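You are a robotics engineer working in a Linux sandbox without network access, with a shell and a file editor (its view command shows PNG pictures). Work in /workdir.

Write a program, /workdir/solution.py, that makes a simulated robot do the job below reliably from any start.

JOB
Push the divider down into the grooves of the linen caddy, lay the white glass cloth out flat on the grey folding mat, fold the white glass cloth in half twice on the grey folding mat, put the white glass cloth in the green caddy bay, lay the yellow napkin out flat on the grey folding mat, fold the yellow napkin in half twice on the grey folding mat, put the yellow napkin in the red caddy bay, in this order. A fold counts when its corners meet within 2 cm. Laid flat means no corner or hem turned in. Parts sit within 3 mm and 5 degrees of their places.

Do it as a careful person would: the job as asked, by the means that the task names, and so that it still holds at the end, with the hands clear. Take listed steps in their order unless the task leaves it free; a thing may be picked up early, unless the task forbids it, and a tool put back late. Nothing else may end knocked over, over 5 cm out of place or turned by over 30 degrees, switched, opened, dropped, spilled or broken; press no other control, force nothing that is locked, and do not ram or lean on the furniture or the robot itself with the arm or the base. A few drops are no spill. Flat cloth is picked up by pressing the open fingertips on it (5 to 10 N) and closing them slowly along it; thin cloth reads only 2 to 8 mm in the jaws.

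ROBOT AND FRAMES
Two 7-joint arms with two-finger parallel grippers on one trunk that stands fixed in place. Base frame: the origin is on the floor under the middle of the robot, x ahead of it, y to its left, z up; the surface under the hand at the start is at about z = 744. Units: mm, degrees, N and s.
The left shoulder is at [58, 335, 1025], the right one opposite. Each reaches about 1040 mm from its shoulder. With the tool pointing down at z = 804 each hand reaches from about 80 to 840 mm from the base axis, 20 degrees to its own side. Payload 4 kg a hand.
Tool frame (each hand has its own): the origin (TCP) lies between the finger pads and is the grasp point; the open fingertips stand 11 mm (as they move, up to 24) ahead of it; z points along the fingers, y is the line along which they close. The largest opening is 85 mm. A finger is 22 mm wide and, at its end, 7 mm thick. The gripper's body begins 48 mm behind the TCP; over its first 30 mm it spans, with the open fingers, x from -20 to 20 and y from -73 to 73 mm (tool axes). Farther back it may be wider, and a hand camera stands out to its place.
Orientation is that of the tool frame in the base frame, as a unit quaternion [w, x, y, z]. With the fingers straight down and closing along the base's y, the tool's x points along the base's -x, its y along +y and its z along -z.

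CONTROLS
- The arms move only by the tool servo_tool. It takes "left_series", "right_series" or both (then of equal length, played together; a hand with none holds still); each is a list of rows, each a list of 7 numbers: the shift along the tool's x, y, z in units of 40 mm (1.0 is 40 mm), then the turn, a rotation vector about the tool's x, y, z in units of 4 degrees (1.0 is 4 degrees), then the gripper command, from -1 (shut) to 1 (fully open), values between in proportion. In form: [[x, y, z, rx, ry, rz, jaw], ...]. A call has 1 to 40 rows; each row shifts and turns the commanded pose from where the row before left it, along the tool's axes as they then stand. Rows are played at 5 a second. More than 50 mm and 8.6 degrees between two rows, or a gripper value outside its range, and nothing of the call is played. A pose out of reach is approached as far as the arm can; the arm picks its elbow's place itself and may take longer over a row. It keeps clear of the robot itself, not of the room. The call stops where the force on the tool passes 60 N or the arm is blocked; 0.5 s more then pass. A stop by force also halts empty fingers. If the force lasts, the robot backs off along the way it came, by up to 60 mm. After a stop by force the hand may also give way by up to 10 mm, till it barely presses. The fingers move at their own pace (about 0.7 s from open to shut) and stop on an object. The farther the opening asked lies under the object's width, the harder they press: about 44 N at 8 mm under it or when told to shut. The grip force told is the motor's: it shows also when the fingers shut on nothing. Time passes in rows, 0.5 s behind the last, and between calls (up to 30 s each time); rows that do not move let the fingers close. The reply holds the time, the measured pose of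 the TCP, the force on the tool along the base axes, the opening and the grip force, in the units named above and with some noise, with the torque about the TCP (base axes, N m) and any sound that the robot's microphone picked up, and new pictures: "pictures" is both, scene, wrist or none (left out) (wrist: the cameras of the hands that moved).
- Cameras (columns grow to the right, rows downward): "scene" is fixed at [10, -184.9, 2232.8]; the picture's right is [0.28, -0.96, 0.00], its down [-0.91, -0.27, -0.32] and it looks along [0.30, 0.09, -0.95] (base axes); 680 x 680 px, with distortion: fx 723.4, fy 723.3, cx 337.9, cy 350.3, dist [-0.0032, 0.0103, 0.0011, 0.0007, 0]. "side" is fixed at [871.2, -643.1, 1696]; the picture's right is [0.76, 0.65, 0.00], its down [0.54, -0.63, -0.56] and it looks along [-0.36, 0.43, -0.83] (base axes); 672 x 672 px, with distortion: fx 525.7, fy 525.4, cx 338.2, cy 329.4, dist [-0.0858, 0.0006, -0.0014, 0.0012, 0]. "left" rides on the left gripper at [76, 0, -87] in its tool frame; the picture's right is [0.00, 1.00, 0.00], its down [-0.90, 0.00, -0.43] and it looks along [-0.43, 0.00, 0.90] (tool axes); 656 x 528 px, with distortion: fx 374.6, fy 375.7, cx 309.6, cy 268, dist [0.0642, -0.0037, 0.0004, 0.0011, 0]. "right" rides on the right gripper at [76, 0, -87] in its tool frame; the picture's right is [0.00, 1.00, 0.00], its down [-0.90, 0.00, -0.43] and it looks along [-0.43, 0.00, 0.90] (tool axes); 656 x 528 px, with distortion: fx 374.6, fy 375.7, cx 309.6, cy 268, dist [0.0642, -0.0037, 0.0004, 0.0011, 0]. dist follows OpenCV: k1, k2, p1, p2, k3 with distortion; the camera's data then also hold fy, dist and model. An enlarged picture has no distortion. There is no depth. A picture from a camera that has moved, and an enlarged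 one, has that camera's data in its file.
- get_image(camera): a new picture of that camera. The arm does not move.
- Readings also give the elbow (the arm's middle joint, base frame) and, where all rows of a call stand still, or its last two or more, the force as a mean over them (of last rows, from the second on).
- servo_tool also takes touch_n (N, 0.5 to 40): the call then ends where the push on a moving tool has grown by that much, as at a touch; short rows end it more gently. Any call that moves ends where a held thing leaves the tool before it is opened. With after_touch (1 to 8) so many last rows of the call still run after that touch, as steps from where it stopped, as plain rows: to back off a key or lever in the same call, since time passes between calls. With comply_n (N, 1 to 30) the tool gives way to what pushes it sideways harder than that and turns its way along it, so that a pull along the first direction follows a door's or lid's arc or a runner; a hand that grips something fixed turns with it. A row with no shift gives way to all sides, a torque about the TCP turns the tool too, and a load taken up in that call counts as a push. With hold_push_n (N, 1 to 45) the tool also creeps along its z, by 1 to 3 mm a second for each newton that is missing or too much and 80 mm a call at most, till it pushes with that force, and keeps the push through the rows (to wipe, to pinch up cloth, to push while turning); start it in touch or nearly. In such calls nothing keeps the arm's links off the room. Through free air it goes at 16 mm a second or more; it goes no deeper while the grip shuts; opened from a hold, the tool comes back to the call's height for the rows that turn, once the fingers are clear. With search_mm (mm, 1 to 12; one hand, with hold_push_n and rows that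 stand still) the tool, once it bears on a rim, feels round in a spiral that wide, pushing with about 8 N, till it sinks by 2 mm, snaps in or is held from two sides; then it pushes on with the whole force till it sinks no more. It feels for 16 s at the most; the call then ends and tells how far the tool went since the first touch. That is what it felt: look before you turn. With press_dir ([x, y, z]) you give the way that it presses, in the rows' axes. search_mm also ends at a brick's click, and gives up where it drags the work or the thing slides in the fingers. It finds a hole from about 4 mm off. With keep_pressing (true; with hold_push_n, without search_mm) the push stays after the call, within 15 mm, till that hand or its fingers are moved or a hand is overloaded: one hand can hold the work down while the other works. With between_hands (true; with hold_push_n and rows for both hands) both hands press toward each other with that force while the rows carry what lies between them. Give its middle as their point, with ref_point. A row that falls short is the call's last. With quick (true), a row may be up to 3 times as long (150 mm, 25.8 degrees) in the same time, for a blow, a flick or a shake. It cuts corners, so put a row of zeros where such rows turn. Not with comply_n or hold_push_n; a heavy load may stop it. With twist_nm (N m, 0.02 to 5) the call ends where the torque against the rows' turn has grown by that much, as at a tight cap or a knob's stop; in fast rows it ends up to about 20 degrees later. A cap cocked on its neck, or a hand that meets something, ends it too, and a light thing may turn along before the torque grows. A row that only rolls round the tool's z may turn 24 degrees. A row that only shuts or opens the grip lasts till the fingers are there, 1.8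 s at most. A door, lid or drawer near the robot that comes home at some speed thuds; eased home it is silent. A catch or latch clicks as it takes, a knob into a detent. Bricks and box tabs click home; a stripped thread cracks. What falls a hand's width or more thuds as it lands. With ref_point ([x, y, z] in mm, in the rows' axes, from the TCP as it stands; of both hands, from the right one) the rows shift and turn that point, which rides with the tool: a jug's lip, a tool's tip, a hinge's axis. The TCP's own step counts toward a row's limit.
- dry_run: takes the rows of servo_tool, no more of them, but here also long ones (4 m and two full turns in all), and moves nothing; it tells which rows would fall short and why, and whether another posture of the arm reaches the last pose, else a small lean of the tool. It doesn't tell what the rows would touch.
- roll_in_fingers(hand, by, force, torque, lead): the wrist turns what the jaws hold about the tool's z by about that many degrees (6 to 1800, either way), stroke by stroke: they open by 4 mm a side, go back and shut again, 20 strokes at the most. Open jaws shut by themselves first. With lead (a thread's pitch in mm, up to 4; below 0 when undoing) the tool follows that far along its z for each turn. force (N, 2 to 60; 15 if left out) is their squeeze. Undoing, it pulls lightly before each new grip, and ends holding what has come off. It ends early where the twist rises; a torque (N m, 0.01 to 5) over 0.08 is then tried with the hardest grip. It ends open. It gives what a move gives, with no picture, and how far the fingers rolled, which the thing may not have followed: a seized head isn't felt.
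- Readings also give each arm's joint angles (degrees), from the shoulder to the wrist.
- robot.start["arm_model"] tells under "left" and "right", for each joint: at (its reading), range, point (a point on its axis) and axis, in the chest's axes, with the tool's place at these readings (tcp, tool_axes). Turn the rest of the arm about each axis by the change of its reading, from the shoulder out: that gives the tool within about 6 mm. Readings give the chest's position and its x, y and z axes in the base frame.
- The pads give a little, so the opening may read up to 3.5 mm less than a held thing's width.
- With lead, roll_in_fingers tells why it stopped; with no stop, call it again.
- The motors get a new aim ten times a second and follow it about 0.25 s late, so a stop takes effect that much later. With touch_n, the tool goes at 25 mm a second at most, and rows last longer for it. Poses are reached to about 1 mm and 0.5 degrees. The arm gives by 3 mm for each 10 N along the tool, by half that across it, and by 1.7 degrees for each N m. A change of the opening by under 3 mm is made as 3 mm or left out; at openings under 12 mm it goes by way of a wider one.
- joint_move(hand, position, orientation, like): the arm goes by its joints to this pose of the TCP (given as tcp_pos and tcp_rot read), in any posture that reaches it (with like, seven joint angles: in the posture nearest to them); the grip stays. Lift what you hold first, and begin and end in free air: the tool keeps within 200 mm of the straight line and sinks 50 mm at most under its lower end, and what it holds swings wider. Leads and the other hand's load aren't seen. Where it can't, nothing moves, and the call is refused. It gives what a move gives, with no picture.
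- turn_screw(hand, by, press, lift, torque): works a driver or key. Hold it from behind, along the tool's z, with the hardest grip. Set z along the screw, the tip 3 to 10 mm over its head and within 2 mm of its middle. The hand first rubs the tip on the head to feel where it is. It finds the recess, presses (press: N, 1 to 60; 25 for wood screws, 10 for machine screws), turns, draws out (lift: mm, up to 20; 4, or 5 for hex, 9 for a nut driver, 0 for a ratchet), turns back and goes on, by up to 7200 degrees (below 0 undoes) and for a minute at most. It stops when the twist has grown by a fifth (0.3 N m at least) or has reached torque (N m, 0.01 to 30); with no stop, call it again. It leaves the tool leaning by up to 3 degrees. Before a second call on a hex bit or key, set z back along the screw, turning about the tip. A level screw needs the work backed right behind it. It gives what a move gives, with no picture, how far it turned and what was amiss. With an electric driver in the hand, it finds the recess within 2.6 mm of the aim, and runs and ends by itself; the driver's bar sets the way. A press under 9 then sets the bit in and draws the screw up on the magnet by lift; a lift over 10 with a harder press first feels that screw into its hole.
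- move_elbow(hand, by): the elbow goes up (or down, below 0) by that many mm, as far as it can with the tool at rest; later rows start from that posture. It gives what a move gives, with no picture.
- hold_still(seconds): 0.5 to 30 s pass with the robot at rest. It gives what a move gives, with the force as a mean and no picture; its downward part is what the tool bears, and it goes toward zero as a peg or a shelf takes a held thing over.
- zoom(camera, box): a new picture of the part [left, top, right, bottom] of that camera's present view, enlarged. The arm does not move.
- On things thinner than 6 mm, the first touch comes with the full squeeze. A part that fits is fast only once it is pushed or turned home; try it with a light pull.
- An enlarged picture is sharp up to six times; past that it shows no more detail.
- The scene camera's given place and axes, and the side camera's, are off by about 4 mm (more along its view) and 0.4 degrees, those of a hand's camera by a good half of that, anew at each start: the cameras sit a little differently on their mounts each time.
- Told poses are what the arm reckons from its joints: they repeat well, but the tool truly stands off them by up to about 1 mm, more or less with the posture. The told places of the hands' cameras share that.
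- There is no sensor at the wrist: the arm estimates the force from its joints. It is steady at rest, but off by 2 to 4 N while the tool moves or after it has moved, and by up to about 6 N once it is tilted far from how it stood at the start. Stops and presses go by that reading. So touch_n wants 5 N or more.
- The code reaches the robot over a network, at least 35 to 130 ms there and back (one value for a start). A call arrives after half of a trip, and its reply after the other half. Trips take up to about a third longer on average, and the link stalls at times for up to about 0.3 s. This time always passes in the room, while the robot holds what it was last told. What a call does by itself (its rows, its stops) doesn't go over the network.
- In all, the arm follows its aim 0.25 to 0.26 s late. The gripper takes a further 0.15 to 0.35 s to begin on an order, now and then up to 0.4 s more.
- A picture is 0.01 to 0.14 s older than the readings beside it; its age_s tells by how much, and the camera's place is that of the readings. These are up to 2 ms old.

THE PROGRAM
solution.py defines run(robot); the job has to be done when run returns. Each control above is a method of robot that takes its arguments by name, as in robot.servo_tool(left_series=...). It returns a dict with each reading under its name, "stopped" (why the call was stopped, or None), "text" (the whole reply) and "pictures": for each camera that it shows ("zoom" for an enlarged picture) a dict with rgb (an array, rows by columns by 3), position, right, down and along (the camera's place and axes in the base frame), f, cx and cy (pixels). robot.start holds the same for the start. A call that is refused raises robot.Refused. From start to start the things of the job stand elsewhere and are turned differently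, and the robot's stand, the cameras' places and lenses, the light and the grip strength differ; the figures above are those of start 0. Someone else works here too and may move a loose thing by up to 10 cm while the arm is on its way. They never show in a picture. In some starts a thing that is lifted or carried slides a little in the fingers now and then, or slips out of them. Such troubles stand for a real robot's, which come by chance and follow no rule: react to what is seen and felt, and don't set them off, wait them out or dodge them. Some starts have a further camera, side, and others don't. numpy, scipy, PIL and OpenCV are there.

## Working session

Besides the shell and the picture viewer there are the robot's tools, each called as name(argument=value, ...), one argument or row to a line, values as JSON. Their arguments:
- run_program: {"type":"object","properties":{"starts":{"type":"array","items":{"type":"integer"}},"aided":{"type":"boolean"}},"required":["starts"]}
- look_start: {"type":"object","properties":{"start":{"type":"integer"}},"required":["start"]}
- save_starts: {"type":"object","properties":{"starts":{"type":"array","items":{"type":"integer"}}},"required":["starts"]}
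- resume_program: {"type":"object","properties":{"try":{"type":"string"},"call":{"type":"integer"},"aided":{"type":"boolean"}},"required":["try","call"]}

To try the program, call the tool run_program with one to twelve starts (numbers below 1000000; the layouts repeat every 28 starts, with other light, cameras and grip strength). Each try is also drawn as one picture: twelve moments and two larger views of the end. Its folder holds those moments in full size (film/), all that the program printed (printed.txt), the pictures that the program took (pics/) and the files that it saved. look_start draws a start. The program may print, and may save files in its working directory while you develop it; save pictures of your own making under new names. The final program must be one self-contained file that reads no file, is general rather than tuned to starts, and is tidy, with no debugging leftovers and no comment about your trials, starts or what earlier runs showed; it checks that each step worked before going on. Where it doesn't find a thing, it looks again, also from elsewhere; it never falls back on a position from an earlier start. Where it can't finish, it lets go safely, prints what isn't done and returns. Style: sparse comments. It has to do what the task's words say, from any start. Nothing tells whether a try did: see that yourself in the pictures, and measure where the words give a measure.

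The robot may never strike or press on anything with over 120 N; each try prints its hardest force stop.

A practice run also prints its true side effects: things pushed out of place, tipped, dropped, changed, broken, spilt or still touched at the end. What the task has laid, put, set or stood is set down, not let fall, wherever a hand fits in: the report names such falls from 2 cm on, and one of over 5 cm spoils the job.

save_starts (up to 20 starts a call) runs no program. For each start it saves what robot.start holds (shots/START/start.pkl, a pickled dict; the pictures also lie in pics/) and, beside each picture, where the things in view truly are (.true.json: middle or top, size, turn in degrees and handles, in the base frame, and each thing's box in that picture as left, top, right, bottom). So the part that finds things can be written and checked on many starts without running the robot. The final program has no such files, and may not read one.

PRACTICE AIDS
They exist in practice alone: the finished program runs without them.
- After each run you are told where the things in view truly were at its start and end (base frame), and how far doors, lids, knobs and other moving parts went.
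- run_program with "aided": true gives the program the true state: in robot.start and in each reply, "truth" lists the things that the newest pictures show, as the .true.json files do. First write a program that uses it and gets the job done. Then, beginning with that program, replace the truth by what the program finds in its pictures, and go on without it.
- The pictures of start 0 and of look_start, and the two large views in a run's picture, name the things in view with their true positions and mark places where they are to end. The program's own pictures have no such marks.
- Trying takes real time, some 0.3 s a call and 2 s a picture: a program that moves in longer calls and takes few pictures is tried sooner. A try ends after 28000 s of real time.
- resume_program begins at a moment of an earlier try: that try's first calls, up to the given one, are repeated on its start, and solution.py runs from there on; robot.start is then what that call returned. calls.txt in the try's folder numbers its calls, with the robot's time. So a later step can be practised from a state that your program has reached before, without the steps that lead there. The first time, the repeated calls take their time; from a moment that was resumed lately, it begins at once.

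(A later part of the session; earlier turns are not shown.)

```bash
cd /workdir; ls; ls dev | head -150
```

```text
__pycache__
dev
pics
runs
shots
solution.py
src
start0
b17.py
b21.py
b26.py
b27.py
b29.py
b31.py
base0.py
c1.py
cp.py
dbg.py
e1.py
e10.py
e11.py
e12.py
e13.py
e14.py
e15.py
e16.py
e17.py
e18.py
e19.py
e2.py
e20.py
e21.py
e22.py
e23.py
e24.py
e25.py
e26.py
e27.py
e28.py
e29.py
e3.py
e30.py
e31.py
e32.py
e33.py
e34.py
e35.py
e36.py
e37.py
e38.py
e39.py
e4.py
e40.py
e41.py
e42.py
e43.py
e44.py
e45.py
e46.py
e47.py
e48.py
e49.py
e5.py
e50.py
e51.py
e52.py
e6.py
e7.py
e8.py
e9.py
f1.py
f1d.py
f2.sh
f3.sh
f4.sh
f5.sh
f6.sh
jd.py
k1.py
lay28.py
lg.sh
mk.sh
mont.py
motion.py
nf.py
np.py
opt.py
pics.py
pm.py
queue.txt
reach.py
shape.py
sp.py
sub.py
t1.py
t10.py
t2.py
t3.py
t4.py
t5.py
t6.py
t7.py
t8.py
t9.py
truth.py
view.py
```

```bash
cd /workdir
cat dev/f6.sh; dev/f6.sh 058 2>&1 | cut -c1-220 | head -220
```

```text
#!/bin/bash
for d in $(ls -d /workdir/runs/$1_start* | sort -V); do [ -n "$2" ] && [[ ! " $2 " =~ " ${d##*_start} " ]] && continue; echo "== ${d##*_start} "; awk '/  hang \[\(.*\)\]$/{g=1;next} g{print; g=0; next} /spots|judge/{s=1} /hang s|gripped/{s=0} s&&/pinch|RETAKE|spots/{print; next} /VARIANT|TROUBLE|SPREAD|Error|NUDGE|SLIP|flat\?|REACH|judge|RETAKE|REDO/{print}' $d/log.txt | grep -vE "gate|down a|draped|released" | sed 's/^\[[0-9]*\] //; s/len.*t [0-9]*//; s/ at \[.*//; s/^white //; s/^yellow //; s/z \[.*//; s/VARIANT//; s/(8[45][^)]*), //; s/SPREAD/>/' | tr -d ",':" | cut -c1-100; done
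== 0 
 white {slide 0 pre 0 nf 12 soff 0}
flat? [341 277 362 273] 0.981 [102 103 95 101]
see gapL [4 4] gapR [6 10]  
spots gapL [12 -3] gapR [2 3]  [[120 3] [-11 2]]
  pinch [(4.8 10.1) (1.5 44.0)]
judge -0.8 47.1 1.196
  pinch [(2.1 44.0)]
 yellow {slide 0 pre 7 nf 22 soff -8}
flat? [281 297 301 295] 0.952 [95 92 92 94]
see gapL [10 0] gapR [5 5]  
spots gapL [15 -5] gapR [2 0]  [[133 -3] [-4 3]]
  pinch [(6.0 35.3) (1.5 44.1)]
judge -4.8 37.9 1.201
  pinch [(0.0 36.0)]
== 2 
 white {slide 4 pre 0 nf 22 soff 0}
flat? [347 274 363 275] 0.982 [104 99 100 97]
see gapL [4 6] gapR [5 14]  
spots gapL [7 1] gapR [3 10]  [[118 2] [-13 2]]
  pinch [(2.1 43.7) (2.1 44.0)]
see a [-1 -4 2 3] b [9 1 0 -10] > 19
judge 2.8 8.1 0.995
  pinch [(0.0 35.9)]
gripped a [-5 -3 3 4] b [12 -1 -1 -10] > 24
see a [-9 -2 4 7] b [10 -1 0 -9] > 24
see a [-9 -2 4 7] b [10 -1 0 -9] > 24
 yellow {slide 4 pre 7 nf 12 soff -8}
flat? [288 294 299 293] 0.943 [91 92 97 94]
see gapL [16 22] gapR [38 4]  
spots gapL [24 4] gapR [38 -3]  [[128 -5] [-7 -4]]
  pinch [(2.3 44.4) (3.7 43.8)]
see a [1 -30 14 15] b [11 36 -22 -25] > 76
judge -0.3 12.6 0.964
  pinch [(1.6 43.9)]
gripped a [-5 -29 19 15] b [11 35 -22 -24] > 74
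== 5 
 white {slide 0 pre 7 nf 12 soff 0}
flat? [342 270 362 275] 0.981 [106 108 100 102]
see gapL [-3 8] gapR [8 13]  
spots gapL [7 0] gapR [6 7]  [[116 0] [-15 -2]]
  pinch [(1.9 41.8) (1.9 41.8)]
see a [-2 -1 1 2] b [6 3 1 -9] > 16
judge -0.4 4.9 0.978
  pinch [(5.9 12.4)]
gripped a [-2 -1 1 2] b [6 3 1 -9] > 16
see a [1 -4 0 4] b [6 2 0 -8] > 15
 yellow {slide 0 pre 0 nf 22 soff -4}
flat? [282 279 297 292] 0.885 [97 92 99 93]
flat? [296 293 293 285] 0.949 [92 101 101 97]
see gapL [8 5] gapR [6 -1]  
spots gapL [12 1] gapR [4 -5]  [[131 -1] [-7 3]]
  pinch [(1.6 41.9) (1.6 41.3)]
judge -4.3 92.0 1.295
  pinch [(1.9 41.5)]
== 7 
 white {slide 4 pre 7 nf 22 soff 0}
flat? [348 275 362 277] 0.988 [96 106 99 101]
see gapL [-2 11] gapR [4 14]  
spots gapL [6 3] gapR [3 9]  [[119 2] [-13 1]]
  pinch [(2.0 24.2) (2.0 24.1)]
see a [7 -13 2 4] b [-3 -10 0 12] > 28
judge 5.2 15.1 1.031
NUDGE -11
see a [8 -15 2 5] b [0 -8 -1 10] > 26
judge 8.0 12.8 1.022
  pinch [(2.0 25.1)]
gripped a [5 -13 4 5] b [-1 -8 -1 10] > 25
see a [-6 -9 8 8] b [4 -9 -3 8] > 24
 yellow {slide 4 pre 0 nf 12 soff -8}
flat? [290 296 301 292] 0.952 [92 95 100 91]
see gapL [8 0] gapR [1 4]  
spots gapL [13 -6] gapR [-1 1]  [[131 -5] [-7 2]]
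  pinch [(8.2 13.7) (2.0 25.2)]
see a [23 -15 -12 4] b [-12 2 12 -2] > 42
judge 12.0 10.1 0.972
NUDGE 13
see a [23 -15 -12 4] b [-5 0 9 -4] > 39
judge 11.4 5.3 0.975
  pinch [(4.7 3.9)]
gripped a [18 -11 -9 2] b [-4 -1 9 -3] > 30
see a [12 -7 -6 1] b [3 -2 3 -4] > 19
== 8 
 white {slide 0 pre 0 nf 22 soff 0}
flat? [348 272 364 271] 0.985 [97 106 100 95]
see gapL [4 6] gapR [1 12]  
spots gapL [8 3] gapR [0 7]  [[118 1] [-13 1]]
  pinch [(3.2 21.0) (2.4 20.8)]
see a [4 -5 -1 2] b [-5 2 2 1] > 12
judge 2.1 9.5 1.008
  pinch [(1.9 21.3)]
gripped a [-14 1 5 8] b [16 -4 -5 -6] > 31
see a [-30 6 11 13] b [13 -2 -3 -7] > 50
 yellow {slide 0 pre 7 nf 12 soff -8}
flat? [289 279 297 292] 0.898 [96 95 98 93]
flat? [291 290 284 288] 0.931 [97 105 102 99]
see gapL [13 3] gapR [8 6]  
spots gapL [16 -3] gapR [5 0]  [[130 -6] [-8 2]]
  pinch [(2.4 20.3) (1.6 20.9)]
judge -4.3 28.8 1.14
  pinch [(1.9 21.0)]
== 9 
 white {slide 4 pre 0 nf 12 soff 0}
flat? [351 275 363 272] 0.979 [100 104 97 100]
see gapL [-5 9] gapR [5 16]  
spots gapL [-1 5] gapR [3 14]  [[118 3] [-14 3]]
  pinch [(2.0 22.3) (2.5 22.1)]
see a [5 -12 1 6] b [3 5 -5 -3] > 20
judge 3.3 2.8 1.012
  pinch [(5.9 11.4)]
gripped a [2 -11 3 6] b [6 4 -6 -4] > 19
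see a [0 -6 1 5] b [11 -1 -6 -4] > 17
 yellow {slide 4 pre 7 nf 22 soff -4}
flat? [293 290 300 297] 0.956 [98 97 101 93]
see gapL [3 17] gapR [36 22]  
spots gapL [6 12] gapR [33 20]  [[135 0] [-2 0]]
  pinch [(1.7 22.0) (10.4 21.3)]
judge 5.5 -16.0 1.392
  pinch [(2.0 21.9)]
== 10 
 white {slide 0 pre 7 nf 22 soff 0}
flat? [343 278 363 274] 0.993 [107 106 97 102]
see gapL [3 6] gapR [5 13]  
spots gapL [8 -1] gapR [3 7]  [[119 0] [-12 1]]
  pinch [(2.0 26.6) (2.0 27.0)]
see a [4 -10 1 5] b [0 3 1 -4] > 17
judge 2.4 3.2 0.994
  pinch [(5.9 13.9)]
gripped a [3 -10 1 6] b [1 3 1 -4] > 18
see a [1 -7 0 6] b [7 -1 -1 -5] > 13
 yellow {slide 0 pre 0 nf 12 soff -8}
flat? [284 297 300 296] 0.952 [90 92 97 92]
see gapL [8 1] gapR [2 5]  
spots gapL [14 -5] gapR [0 -1]  [[132 -5] [-5 2]]
  pinch [(5.6 18.1) (0.0 22.1)]
  RETAKE [right]
  pinch [(5.2 18.0) (1.6 27.4)]
judge 35.0 -1.3 1.217
  pinch [(2.0 26.6)]
== 11 
 white {slide 4 pre 7 nf 12 soff 0}
flat? [343 276 363 274] 0.984 [108 103 98 102]
see gapL [4 4] gapR [5 11]  
spots gapL [10 -3] gapR [0 7]  [[119 0] [-12 0]]
  pinch [(1.9 26.0) (1.9 26.7)]
see a [3 -7 2 3] b [5 3 2 -9] > 15
judge 1.4 2.7 0.984
  pinch [(4.3 27.2)]
gripped a [3 -7 2 3] b [5 3 2 -9] > 15
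see a [2 -6 0 3] b [7 0 -1 -6] > 14
 yellow {slide 4 pre 0 nf 22 soff -8}
flat? [291 300 300 297] 0.964 [94 92 96 92]
see gapL [1 4] gapR [2 3]  
spots gapL [8 -3] gapR [0 -1]  [[135 -5] [-2 1]]
  pinch [(8.4 26.7) (1.1 27.1)]
judge -1.4 31.6 1.156
  pinch [(1.9 26.9)]
== 13 
 white {slide 0 pre 0 nf 12 soff 0}
flat? [344 277 363 276] 0.974 [100 98 97 99]
see gapL [-4 8] gapR [6 13]  
spots gapL [8 1] gapR [4 7]  [[117 1] [-13 -1]]
  pinch [(2.1 43.2) (2.1 42.9)]
see a [1 -3 1 2] b [6 3 2 -11] > 17
judge 1.1 4.0 0.983
  pinch [(4.0 42.8)]
gripped a [-1 -3 2 2] b [6 4 2 -12] > 18
see a [2 -5 -1 3] b [7 2 1 -10] > 16
 yellow {slide 0 pre 7 nf 22 soff -4}
flat? [296 298 300 298] 0.969 [88 93 98 95]
see gapL [5 8] gapR [5 6]  
spots gapL [11 2] gapR [3 1]  [[133 -1] [-5 2]]
  pinch [(1.5 42.9) (1.5 42.3)]
judge -0.4 -14.2 1.378
  pinch [(1.5 42.6)]
== 15 
 white {slide 4 pre 0 nf 22 soff 0}
flat? [342 278 363 272] 0.981 [104 97 97 98]
see gapL [-4 6] gapR [7 14]  
spots gapL [3 0] gapR [4 9]  [[116 1] [-15 -1]]
  pinch [(1.9 38.7) (1.9 38.7)]
see a [1 -4 0 4] b [7 0 0 -6] > 13
judge 1.0 6.6 0.991
  pinch [(4.0 38.6)]
gripped a [-6 -2 3 6] b [12 -2 -2 -7] > 23
see a [-2 -3 0 6] b [12 -3 -3 -6] > 19
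 yellow {slide 4 pre 7 nf 12 soff -8}
flat? [281 295 299 297] 0.949 [90 97 94 97]
see gapL [9 0] gapR [1 3]  
spots gapL [16 -7] gapR [-1 -1]  [[130 -4] [-7 3]]
  pinch [(2.9 38.4) (1.6 38.7)]
see a [18 -17 -12 10] b [-3 -3 9 -4] > 34
judge 12.8 6.8 0.956
  pinch [(4.8 8.3)]
gripped a [17 -15 -11 9] b [-2 -3 9 -4] > 32
see a [10 -7 -7 3] b [10 -14 3 1] > 29
== 22 
 white {slide 0 pre 7 nf 12 soff 0}
flat? [353 273 363 274] 0.991 [92 106 100 97]
see gapL [5 7] gapR [7 12]  
spots gapL [14 -1] gapR [5 4]  [[121 2] [-11 0]]
  pinch [(2.0 24.4) (2.0 24.9)]
judge 3.8 91.7 1.359
  pinch [(4.0 2.8)]
 yellow {slide 0 pre 0 nf 22 soff -8}
flat? [284 296 298 295] 0.95 [92 104 97 97]
see gapL [5 19] gapR [39 22]  
spots gapL [10 13] gapR [36 17]  [[133 -2] [-4 -4]]
  pinch [(1.6 25.4) (1.6 24.5)]
judge -3.7 83.6 1.325
  pinch [(2.0 24.8)]
== 24 
 white {slide 4 pre 7 nf 22 soff 0}
flat? [346 276 362 273] 0.979 [103 105 97 99]
see gapL [1 6] gapR [6 13]  
spots gapL [11 -1] gapR [3 7]  [[118 1] [-12 0]]
  pinch [(2.1 44.0) (2.1 43.7)]
see a [2 -4 1 2] b [5 2 1 -9] > 14
judge 1.2 3.6 0.976
  pinch [(6.7 32.1)]
```

```bash
cd /workdir && cat src/sight.py src/room.py
```

```text
class View:
    """One wrist picture with its camera model and its colours relative to the mat's grey."""

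    def __init__(self, picture, mount, grey):
        axes = np.array([picture["right"], picture["down"], picture["along"]], float)
        self.picture = picture
        self.eye = np.array(picture["position"], float) + mount[:3] @ axes
        self.axes = Rotation.from_rotvec(mount[3:], degrees=True).as_matrix() @ axes
        self.f = np.array([picture["f"], picture.get("fy", picture["f"])], float)
        self.centre = np.array([picture["cx"], picture["cy"]], float)
        self.dist = np.array(picture.get("dist", [0] * 5), float)
        self.grey = grey
        self.rgb = cv2.GaussianBlur(np.asarray(picture["rgb"], np.float32), (0, 0), 0.7) + 2

    def slopes(self, points):
        q = (np.asarray(points, float) - self.eye) @ self.axes.T
        return np.clip(q[..., :2] / np.maximum(q[..., 2:], 1e-3), -1.5, 1.5)

    def pixels(self, points):
        x, y = np.moveaxis(self.slopes(points), -1, 0)
        k1, k2, p1, p2, k3 = self.dist
        r = x * x + y * y
        gain = 1 + r * (k1 + r * (k2 + r * k3))
        u = x * gain + 2 * p1 * x * y + p2 * (r + 2 * x * x)
        v = y * gain + 2 * p2 * x * y + p1 * (r + 2 * y * y)
        return np.stack([u, v], -1) * self.f + self.centre

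    def shows(self, points):
        x, y = np.moveaxis(self.slopes(points), -1, 0)
        p = self.pixels(points)
        size = np.array(self.rgb.shape[1::-1])
        fingers = (y > 0.11) & (abs(x) > 0.28) | (y > 0.58)
        return np.all((p > 1) & (p < size - 2), -1) & ~fingers

    def colours(self, points):
        return self.sample(self.pixels(points))

    def sample(self, pixels):
        u, v = np.moveaxis(pixels.astype(np.float32), -1, 0)
        return cv2.remap(self.rgb, u, v, cv2.INTER_LINEAR, borderMode=cv2.BORDER_REPLICATE) / self.grey


class Patch:
    """What one or more views show at an array of points, sorted into materials."""

    def __init__(self, views, points):
        self.points = points
        self.rgb = np.ones(points.shape)
        self.seen = np.zeros(points.shape[:2], bool)
        for view in views:
            fresh = view.shows(points) & ~self.seen
            self.rgb[fresh] = view.colours(points)[fresh]
            self.seen |= fresh
        self.logs = np.log(self.rgb)
        r, g, b = np.moveaxis(self.logs, -1, 0)
        red, blue, self.warmth = r - g, b - g, r - b
        self.pallor = self.warmth + 0.12 * g
        kinds = {
            "mat": (self.pallor < 0.15) & (g > -1.2),
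            "white": (self.pallor >= 0.15) & (self.warmth < 0.37) & (red > -0.15) & (g > -0.3),
            "yellow": (blue < -0.72) & (red > 0) & (red < 0.45) & (g > -0.5),
            "green": red < -0.25,
            "red": (red > 0.8) & (blue > -0.45),
            "wood": (self.warmth > 0.37) & (blue > -0.7) & (red > 0) & (red < 0.5),
            "any": True,
        }
        self.mask = {kind: mask & self.seen for kind, mask in kinds.items()}

    def share(self, kind, size):
        """Mean over a box: 1 where the material shows, -1 where another does, 0 where nothing is seen."""
        step = norm(self.points[1, 0] - self.points[0, 0])
        return ndimage.uniform_filter(2.0 * self.mask[kind] - self.seen, np.round(np.divide(size, step)), mode="constant")

    def blob(self, kind, among=True):
        mask = ndimage.binary_opening(self.mask[kind] & among, np.ones((3, 3)))
        labels, count = ndimage.label(mask)
        if not count:
            return mask
        return ndimage.binary_fill_holes(labels == 1 + np.argmax(np.bincount(labels.ravel())[1:]))


def grid(middle, half, z, step, way=X):
    """Points on a level; rows advance along way, columns to its left."""
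    s, t = (np.arange(-h, h + step / 2, step) for h in half)
    return at(middle, z) + s[:, None, None] * way + t[None, :, None] * left_of(way)


def best_pose(views, around, half, z, step, angles, score):
    """The score, place and direction at which score(patch) peaks."""
    found = []
    for angle in angles:
        patch = Patch(views, grid(around, (half, half), z, step, toward(angle)))
        scores = score(patch)
        best = np.unravel_index(np.argmax(scores), scores.shape)
        found.append((scores[best], patch.points[best], toward(angle)))
    return max(found, key=lambda entry: entry[0])


def edge_points(view, middle, out, half, inner, outer, weights, reach=9.0):
    """Points where material inner gives way to outer, near a line that faces out."""
    step = 0.25
    along = np.arange(-half, half + 1, 2.0)
    across = np.arange(-reach - 4, reach + 4, step)
    patch = Patch([view], middle + along[:, None, None] * left_of(out) + across[None, :, None] * out)
    slope = ndimage.gaussian_filter(patch.rgb @ weights, (1.5, 3), order=(0, 1))
    found = []
    for i in range(2, len(along) - 2, 3):
        j = 16 + int(np.argmax(slope[i, 16:-16]))
        if patch.mask[inner][i, j - 12] and (patch.mask[outer] & ~patch.mask[inner])[i, j + 12]:
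            found.append(patch.points[i, j])
    return np.array(found).reshape(-1, 3)


def robust(residuals, start):
    return optimize.least_squares(residuals, start, loss="soft_l1", f_scale=0.4).x


class Eyes:
    def __init__(self, arms):
        self.arms = arms
        self.mount = {h: np.zeros(6) for h in HANDS}
        self.grey = {h: np.ones(3) for h in HANDS}

    def view(self, h, picture=None):
        return View(picture or self.arms.now["pictures"][h], self.mount[h], self.grey[h])

    def vantage(self, h, point, height, yaw=180.0, opening=OPEN):
        """A pose whose camera looks straight down on the point, or as near as the arm gets."""
        frame = leaned(upright(yaw), toward(yaw), 25)
        return self.arms.drawn_in(h, at(point, MAT_TOP + height) - frame @ CAMERA, frame), frame, opening

    def look(self, h, *how):
        self.arms.travel({h: self.vantage(h, *how)}, pictures="wrist")
        return self.view(h)

    def overview(self, h, point, height):
        """Looks with the point in the middle of the part of the picture that the fingers leave clear."""
        for back in range(0, 400, 10):
            frame = leaned(upright(180), -X, 10 + math.degrees(math.atan2(back, height)))
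            place = at(point - X * back, MAT_TOP + height) - frame @ CAMERA
            if self.arms.spare_reach(h, place, frame) > 10:
                break
        self.arms.travel({h: (place, frame, OPEN)}, pictures="wrist")
        return self.view(h)

    def survey(self, middle=(560.0, 0.0)):
        self.arms.travel({h: self.vantage(h, at(middle, 0) + SIDE[h] * 330 * Y, 600) for h in HANDS},
                         pictures="wrist")
        return [self.view(h) for h in HANDS]

    def balance(self):
        """Takes the bluest part of the table's middle, the mat, as each camera's grey."""
        for h in HANDS:
            self.grey[h] = np.ones(3)
            patch = Patch([self.view(h)], grid((580, -80), (190, 280), MAT_TOP, 4))
            warmth = ndimage.uniform_filter(patch.warmth, 5)[patch.seen]
            self.grey[h] = np.median(patch.rgb[patch.seen][warmth < np.percentile(warmth, 20)], 0)
        return [self.view(h) for h in HANDS]

    def find_mat(self, views):
        patch = Patch(views[::-1], grid((560, -60), (380, 560), MAT_TOP, 4))
        score = ndimage.uniform_filter(patch.mask["mat"] * 1.0 - patch.mask["wood"], MAT_SIZE // 4, mode="constant")
        best = np.unravel_index(np.argmax(score), score.shape)
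        return patch.points[best] if score[best] > 0.5 else None

    def table_edge(self, views, mat):
        patch = Patch(views[::-1], grid(mat - X * 240 - Y * 60, (64, 120), TABLE, 2))
        wood = (patch.mask["wood"] & (patch.logs[..., 1] > -0.3)).sum(1) > patch.seen.sum(1) / 2
        return patch.points[len(wood) - 3 - np.argmin(wood[-4::-1]), 0, 0]

    def calibrate(self, h, mat, pictures):
        """Fits a camera's mount to the mat's edges; several pictures give the mat's place too."""
        sides = [(sign * axis, MAT_SIZE[i] / 2, MAT_SIZE[1 - i] / 2) for i, axis in enumerate((X, Y)) for sign in (1, -1)]
        marks = []
        for picture in pictures:
            view = self.view(h, picture)
            for out, distance, half in sides:
                points = edge_points(view, mat + out * distance, out, half - 12, "mat", "wood", (1, 0, -1), 14)
                if len(points) > 20:
                    marks.append((picture, np.c_[view.slopes(points), np.ones(len(points))], out, distance))
        if len(marks) < 2 * len(pictures):
            return None

        def residuals(p):
            parts = [p[3:6] / 4, p[6:] / (0.4, 0.4, 0.02), (p[:3] - start[:3]) * (20 if len(pictures) == 1 else 0)]
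            for picture, slopes, out, distance in marks:
                view = View(picture, p[3:], None)
                rays = slopes @ view.axes
                points = view.eye + rays * (MAT_TOP - view.eye[2]) / rays[:, 2:]
                parts.append(((points - at(p, 0)) @ turned(UP, p[2]) @ out - distance) * (2 / len(rays)) ** 0.5)
            return np.concatenate(parts)

        start = np.r_[mat[:2], np.zeros(7)]
        fit = robust(residuals, start)
        self.mount[h] = fit[3:]
        return at(fit, MAT_TOP)


class Outline:
    """The largest piece of one cloth's colour, as points on a level."""

    def __init__(self, patch, kind, among=True):
        blob = patch.blob(kind, among)
        self.points = patch.points[blob]
        self.cell = norm(patch.points[1, 0] - patch.points[0, 0]) ** 2
        self.area = len(self.points) * self.cell
        self.whole = blob.any() and ndimage.binary_erosion(patch.seen, iterations=2)[blob].mean() > 0.999

    def middle(self):
        return self.points.mean(0)

    def axis(self, near):
        """The direction of the sides that run most nearly along near."""
        angle = cv2.minAreaRect(self.points[:, :2].astype(np.float32))[2]
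        return max((toward(angle + 90 * k) for k in range(4)), key=lambda way: way @ near)

    def corners(self, way):
        """Near left, near right, far right and far left, looking along way."""
        diagonals = [s * way + t * left_of(way) for s, t in ((-1, 1), (-1, -1), (1, -1), (1, 1))]
        return np.array([self.points[np.argsort(self.points @ d)[-3:]].mean(0) + d for d in diagonals])

    def corner_angle(self, corner):
        return 360 * self.cell * np.sum(np.linalg.norm(self.points - corner, axis=1) < 20) / (math.pi * 20 ** 2)

    def edge(self, point, way, half):
        """Where a band through the point leaves the cloth."""
        offsets = self.points - point
        return point + way * np.percentile(offsets[abs(offsets @ left_of(way)) < half] @ way, 99.7)


class Caddy:
    """Its middle, the line of its grooves and the way from its middle to the green bay."""

    def __init__(self, middle, to_green):
        self.middle = at(middle, CADDY_FLOOR)
        self.to_green = unit(flat(to_green))
        self.line = outward(left_of(self.to_green))

    def bay(self, colour):
        return self.middle + self.to_green * BAY_OFFSET * (1 if colour == "green" else -1)

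    def off_walls(self, points):
        offsets = abs((points - self.middle) @ np.c_[self.to_green, self.line]) - CADDY_HALF + 4
        return abs(offsets.max(-1))

    @classmethod
    def spot(cls, views, around, filled=False):
        def score(patch):
            patch.mask["green"] |= patch.mask["white"] & filled
            green, red = (patch.share(colour, (174, 2 * FLOOR_HALF)) for colour in ("green", "red"))
            return np.roll(green, -20, 0) + np.roll(red, 20, 0)

        share, middle, to_green = best_pose(views, around, 380, CADDY_FLOOR, BAY_OFFSET / 20, range(0, 360, 4), score)
        return cls(middle, to_green) if share > 0.7 else None

    def refined(self, view):
        """Fits the pose to the borders of the two coloured floors."""
        fit = self
        for reach in (12.0, 3.0):
            marks = []
            for colour, sign, weights in (("green", 1, (1, -1, 0)), ("red", -1, (-0.3, 1, 0))):
                inward = -sign * fit.to_green
                sides = [(fit.middle - inward * FLOOR_GAP, inward, 90, -FLOOR_GAP)]
                sides += [(fit.bay(colour) + s * fit.line * FLOOR_HALF, s * fit.line, 65, FLOOR_HALF) for s in (1, -1)]
                for middle, out, half, distance in sides:
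                    marks.append((edge_points(view, middle, out, half, colour, "any", weights, reach), out, distance))
            if min(len(marks[i][0]) + len(marks[i + 3][0]) for i in range(3)) < 8:
                return None
            x, y, turn = robust(lambda p: np.concatenate(
                [(points - at(p, 0)) @ turned(UP, p[2]) @ out - distance for points, out, distance in marks]),
                np.r_[fit.middle[:2], 0])
            fit = Caddy((x, y), turned(UP, turn) @ fit.to_green)
        return fit


def board_poses(p):
    """Feet and axes (along, across, up) for rows of x, y, lowest z, yaw, pitch and roll."""
    axes = Rotation.from_euler("ZYX", p[:, 3:], degrees=True).as_matrix()
    corners = DIVIDER_OUTLINE @ axes.transpose(0, 2, 1)
    feet = p[:, :3] - axes[:, :, 2] * (DIVIDER_HEIGHT / 2, DIVIDER_HEIGHT / 2, 0)
    feet[:, 2] += 4 * abs(axes[:, 2, 1]) - corners[..., 2].min(1)
    return feet, axes


def board_fit(view, feet, axes, gap):
    """For each pose, how well the divider's outline runs between dark brown and something else."""
    corners = feet[:, None] + DIVIDER_OUTLINE @ axes.transpose(0, 2, 1)
    start = view.pixels(corners)
    sides = np.roll(start, -1, 1) - start
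    out = sides[..., ::-1] * (1, -1)
    out *= np.sign((out * start).sum((1, 2), keepdims=True)) / (np.linalg.norm(out, axis=-1, keepdims=True) + 1e-6)
    thickness = abs(((view.pixels(corners + 4 * axes[:, None, :, 1]) - start) * out).sum(-1, keepdims=True))
    side, t = np.divmod(np.cumsum(np.repeat(1 / RIM_SAMPLES, RIM_SAMPLES)) - 0.03, 1)
    side = side.astype(int)
    rim = (start + out * thickness)[:, side] + sides[:, side] * t[:, None]
    outer = np.log(view.sample(rim + out[:, side] * gap))
    inner = np.log(view.sample(rim - out[:, side] * np.minimum(gap, thickness[:, side] + 2)))
    r, g, b = np.moveaxis(inner, -1, 0)
    brown = np.minimum.reduce([r - g - 0.08, 0.85 - r + g, g - b - 0.02, 0.4 - g]).clip(0, 0.1) * 10
    return (brown * np.tanh(1.5 * np.linalg.norm(outer - inner, axis=-1))).mean(1)


def locate_divider(views, caddy, around, reach, standing, seed=0):
    """Score, foot and axes of the divider, however it stands or lies."""
    def misfit(p, gap):
        feet, axes = board_poses(p.T)
        in_wall = np.all([caddy.off_walls(feet + axes[:, :, 0] * along) < 14 for along in (-45, 45)], 0)
        behind = (feet[:, 0] > caddy.middle[0] + 185) & (abs(feet[:, 1] - caddy.middle[1]) < 220)
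        return 0.5 * (in_wall | behind) - np.mean([board_fit(view, feet, axes, gap) for view in views], 0)

    def search(bounds, gap, size, rounds):
        return optimize.differential_evolution(misfit, bounds, (gap,), "rand1bin", rounds, size, tol=0, polish=False,
                                               recombination=0.9, mutation=(0.2, 0.6), seed=seed, vectorized=True,
                                               updating="deferred")

    def polish(p):
        slack = np.array([7, 7, 3, 4, 8, 10]) * (1, 1, p[4] != 0, 1, p[4] != 0, p[5] != 0)
        return search(np.c_[p - slack, p + slack], 1.5, 25, 80)

    place = [(c - reach, c + reach) for c in around[:2]]
    kinds = [[(745, 745), (0, 180), (0, 0), (0, 0)]]
    if not standing:
        kinds += [[(739, 749), (0, 180), (-22, 22), (0, 0)]]
        kinds += [[(739, 749), (yaw, yaw + 180), (-22, 22), (60, 120)] for yaw in (0, 180)]
    fit = min((polish(search(place + kind, 4, 70, 150).x) for kind in kinds), key=lambda fit: fit.fun)
    feet, axes = board_poses(fit.x[None])
    return -fit.fun, feet[0], axes[0]


class Room:
    """The robot with what it knows of the mat and the caddy."""

    def __init__(self, robot):
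        self.arms = Arms(robot)
        self.eyes = Eyes(self.arms)
        self.mat = self.caddy = self.edge = None

    def get_bearings(self):
        for h in HANDS:
            self.arms.unwind(h, (430, SIDE[h] * 330, 1020))
        for middle in ((560, 0), (480, -100), (620, 100)):
            self.eyes.survey(middle)
            views = self.eyes.balance()
            mat = self.eyes.find_mat(views)
            if mat is None:
                continue
            self.caddy = self.caddy or Caddy.spot(views[::-1], mat - 400 * Y)
            pictures = [self.eyes.look("right", mat + toward(yaw) * 50, 400, yaw).picture for yaw in (90, 180, 270)]
            self.mat = self.eyes.calibrate("right", mat, pictures)
            if self.mat is not None and self.caddy:
                self.edge = self.eyes.table_edge(views, self.mat)
                self.park("right")
                self.eyes.calibrate("left", self.mat, [self.eyes.overview("left", self.mat + Y * 120, 560).picture])
                self.park("left")
                return
        raise Trouble("the mat or the caddy can't be found")

    def find_caddy(self, aside=0.0, opening=OPEN, filled=False):
        """Measures the caddy anew with the right hand's camera."""
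        for height in (330, 330, 520, 330):
            point = self.caddy.middle - self.caddy.line * 70 + self.caddy.to_green * aside
            view = self.eyes.look("right", point, height, heading(self.caddy.line) + 180, opening)
            rough = Caddy.spot([view], self.caddy.middle, filled)
            fit = rough and rough.refined(view)
            log('caddy', height, rough and I(rough.middle), fit and (I(fit.middle), round(heading(fit.line))), thing(self.arms, 'linen') and thing(self.arms, 'linen')['centre'])
            import pickle; pickle.dump((dict(view.picture), self.eyes.mount['right'], view.grey, self.caddy.middle, thing(self.arms, 'linen')), open('caddy%d.pkl' % self.arms.now['clock'], 'wb'))
            self.caddy = fit or rough or self.caddy
            if (fit or filled and rough) and height < 400:
                return self.caddy
        raise Trouble("the caddy can't be found")

    def park(self, h):
        place = np.array([430, self.mat[1] + SIDE[h] * 400, 980])
        if norm(self.arms.place(h) - place) > 10:
            self.arms.travel({h: (place, upright(180), OPEN)})
            if max(abs(self.arms.now[h + "_joint angles"][i]) for i in (2, 4)) > 50:
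                log('unwind', h, I(self.arms.now[h + "_joint angles"]))
                self.arms.unwind(h, place)

    def withdraw(self):
        """Sets down what the hands still hold, opens them and lifts them clear."""
        arms = self.arms
        for h in HANDS:
            with contextlib.suppress(arms.robot.Refused):
                if arms.opening[h] == SHUT and arms.width(h) >= EMPTY:
                    arms.move({h: (at(arms.place(h), TABLE + TIP),)}, step=10, touch_n=6)
                arms.grip([h], OPEN)
                arms.move({h: (at(arms.place(h), max(arms.place(h)[2], 930)),)})
```

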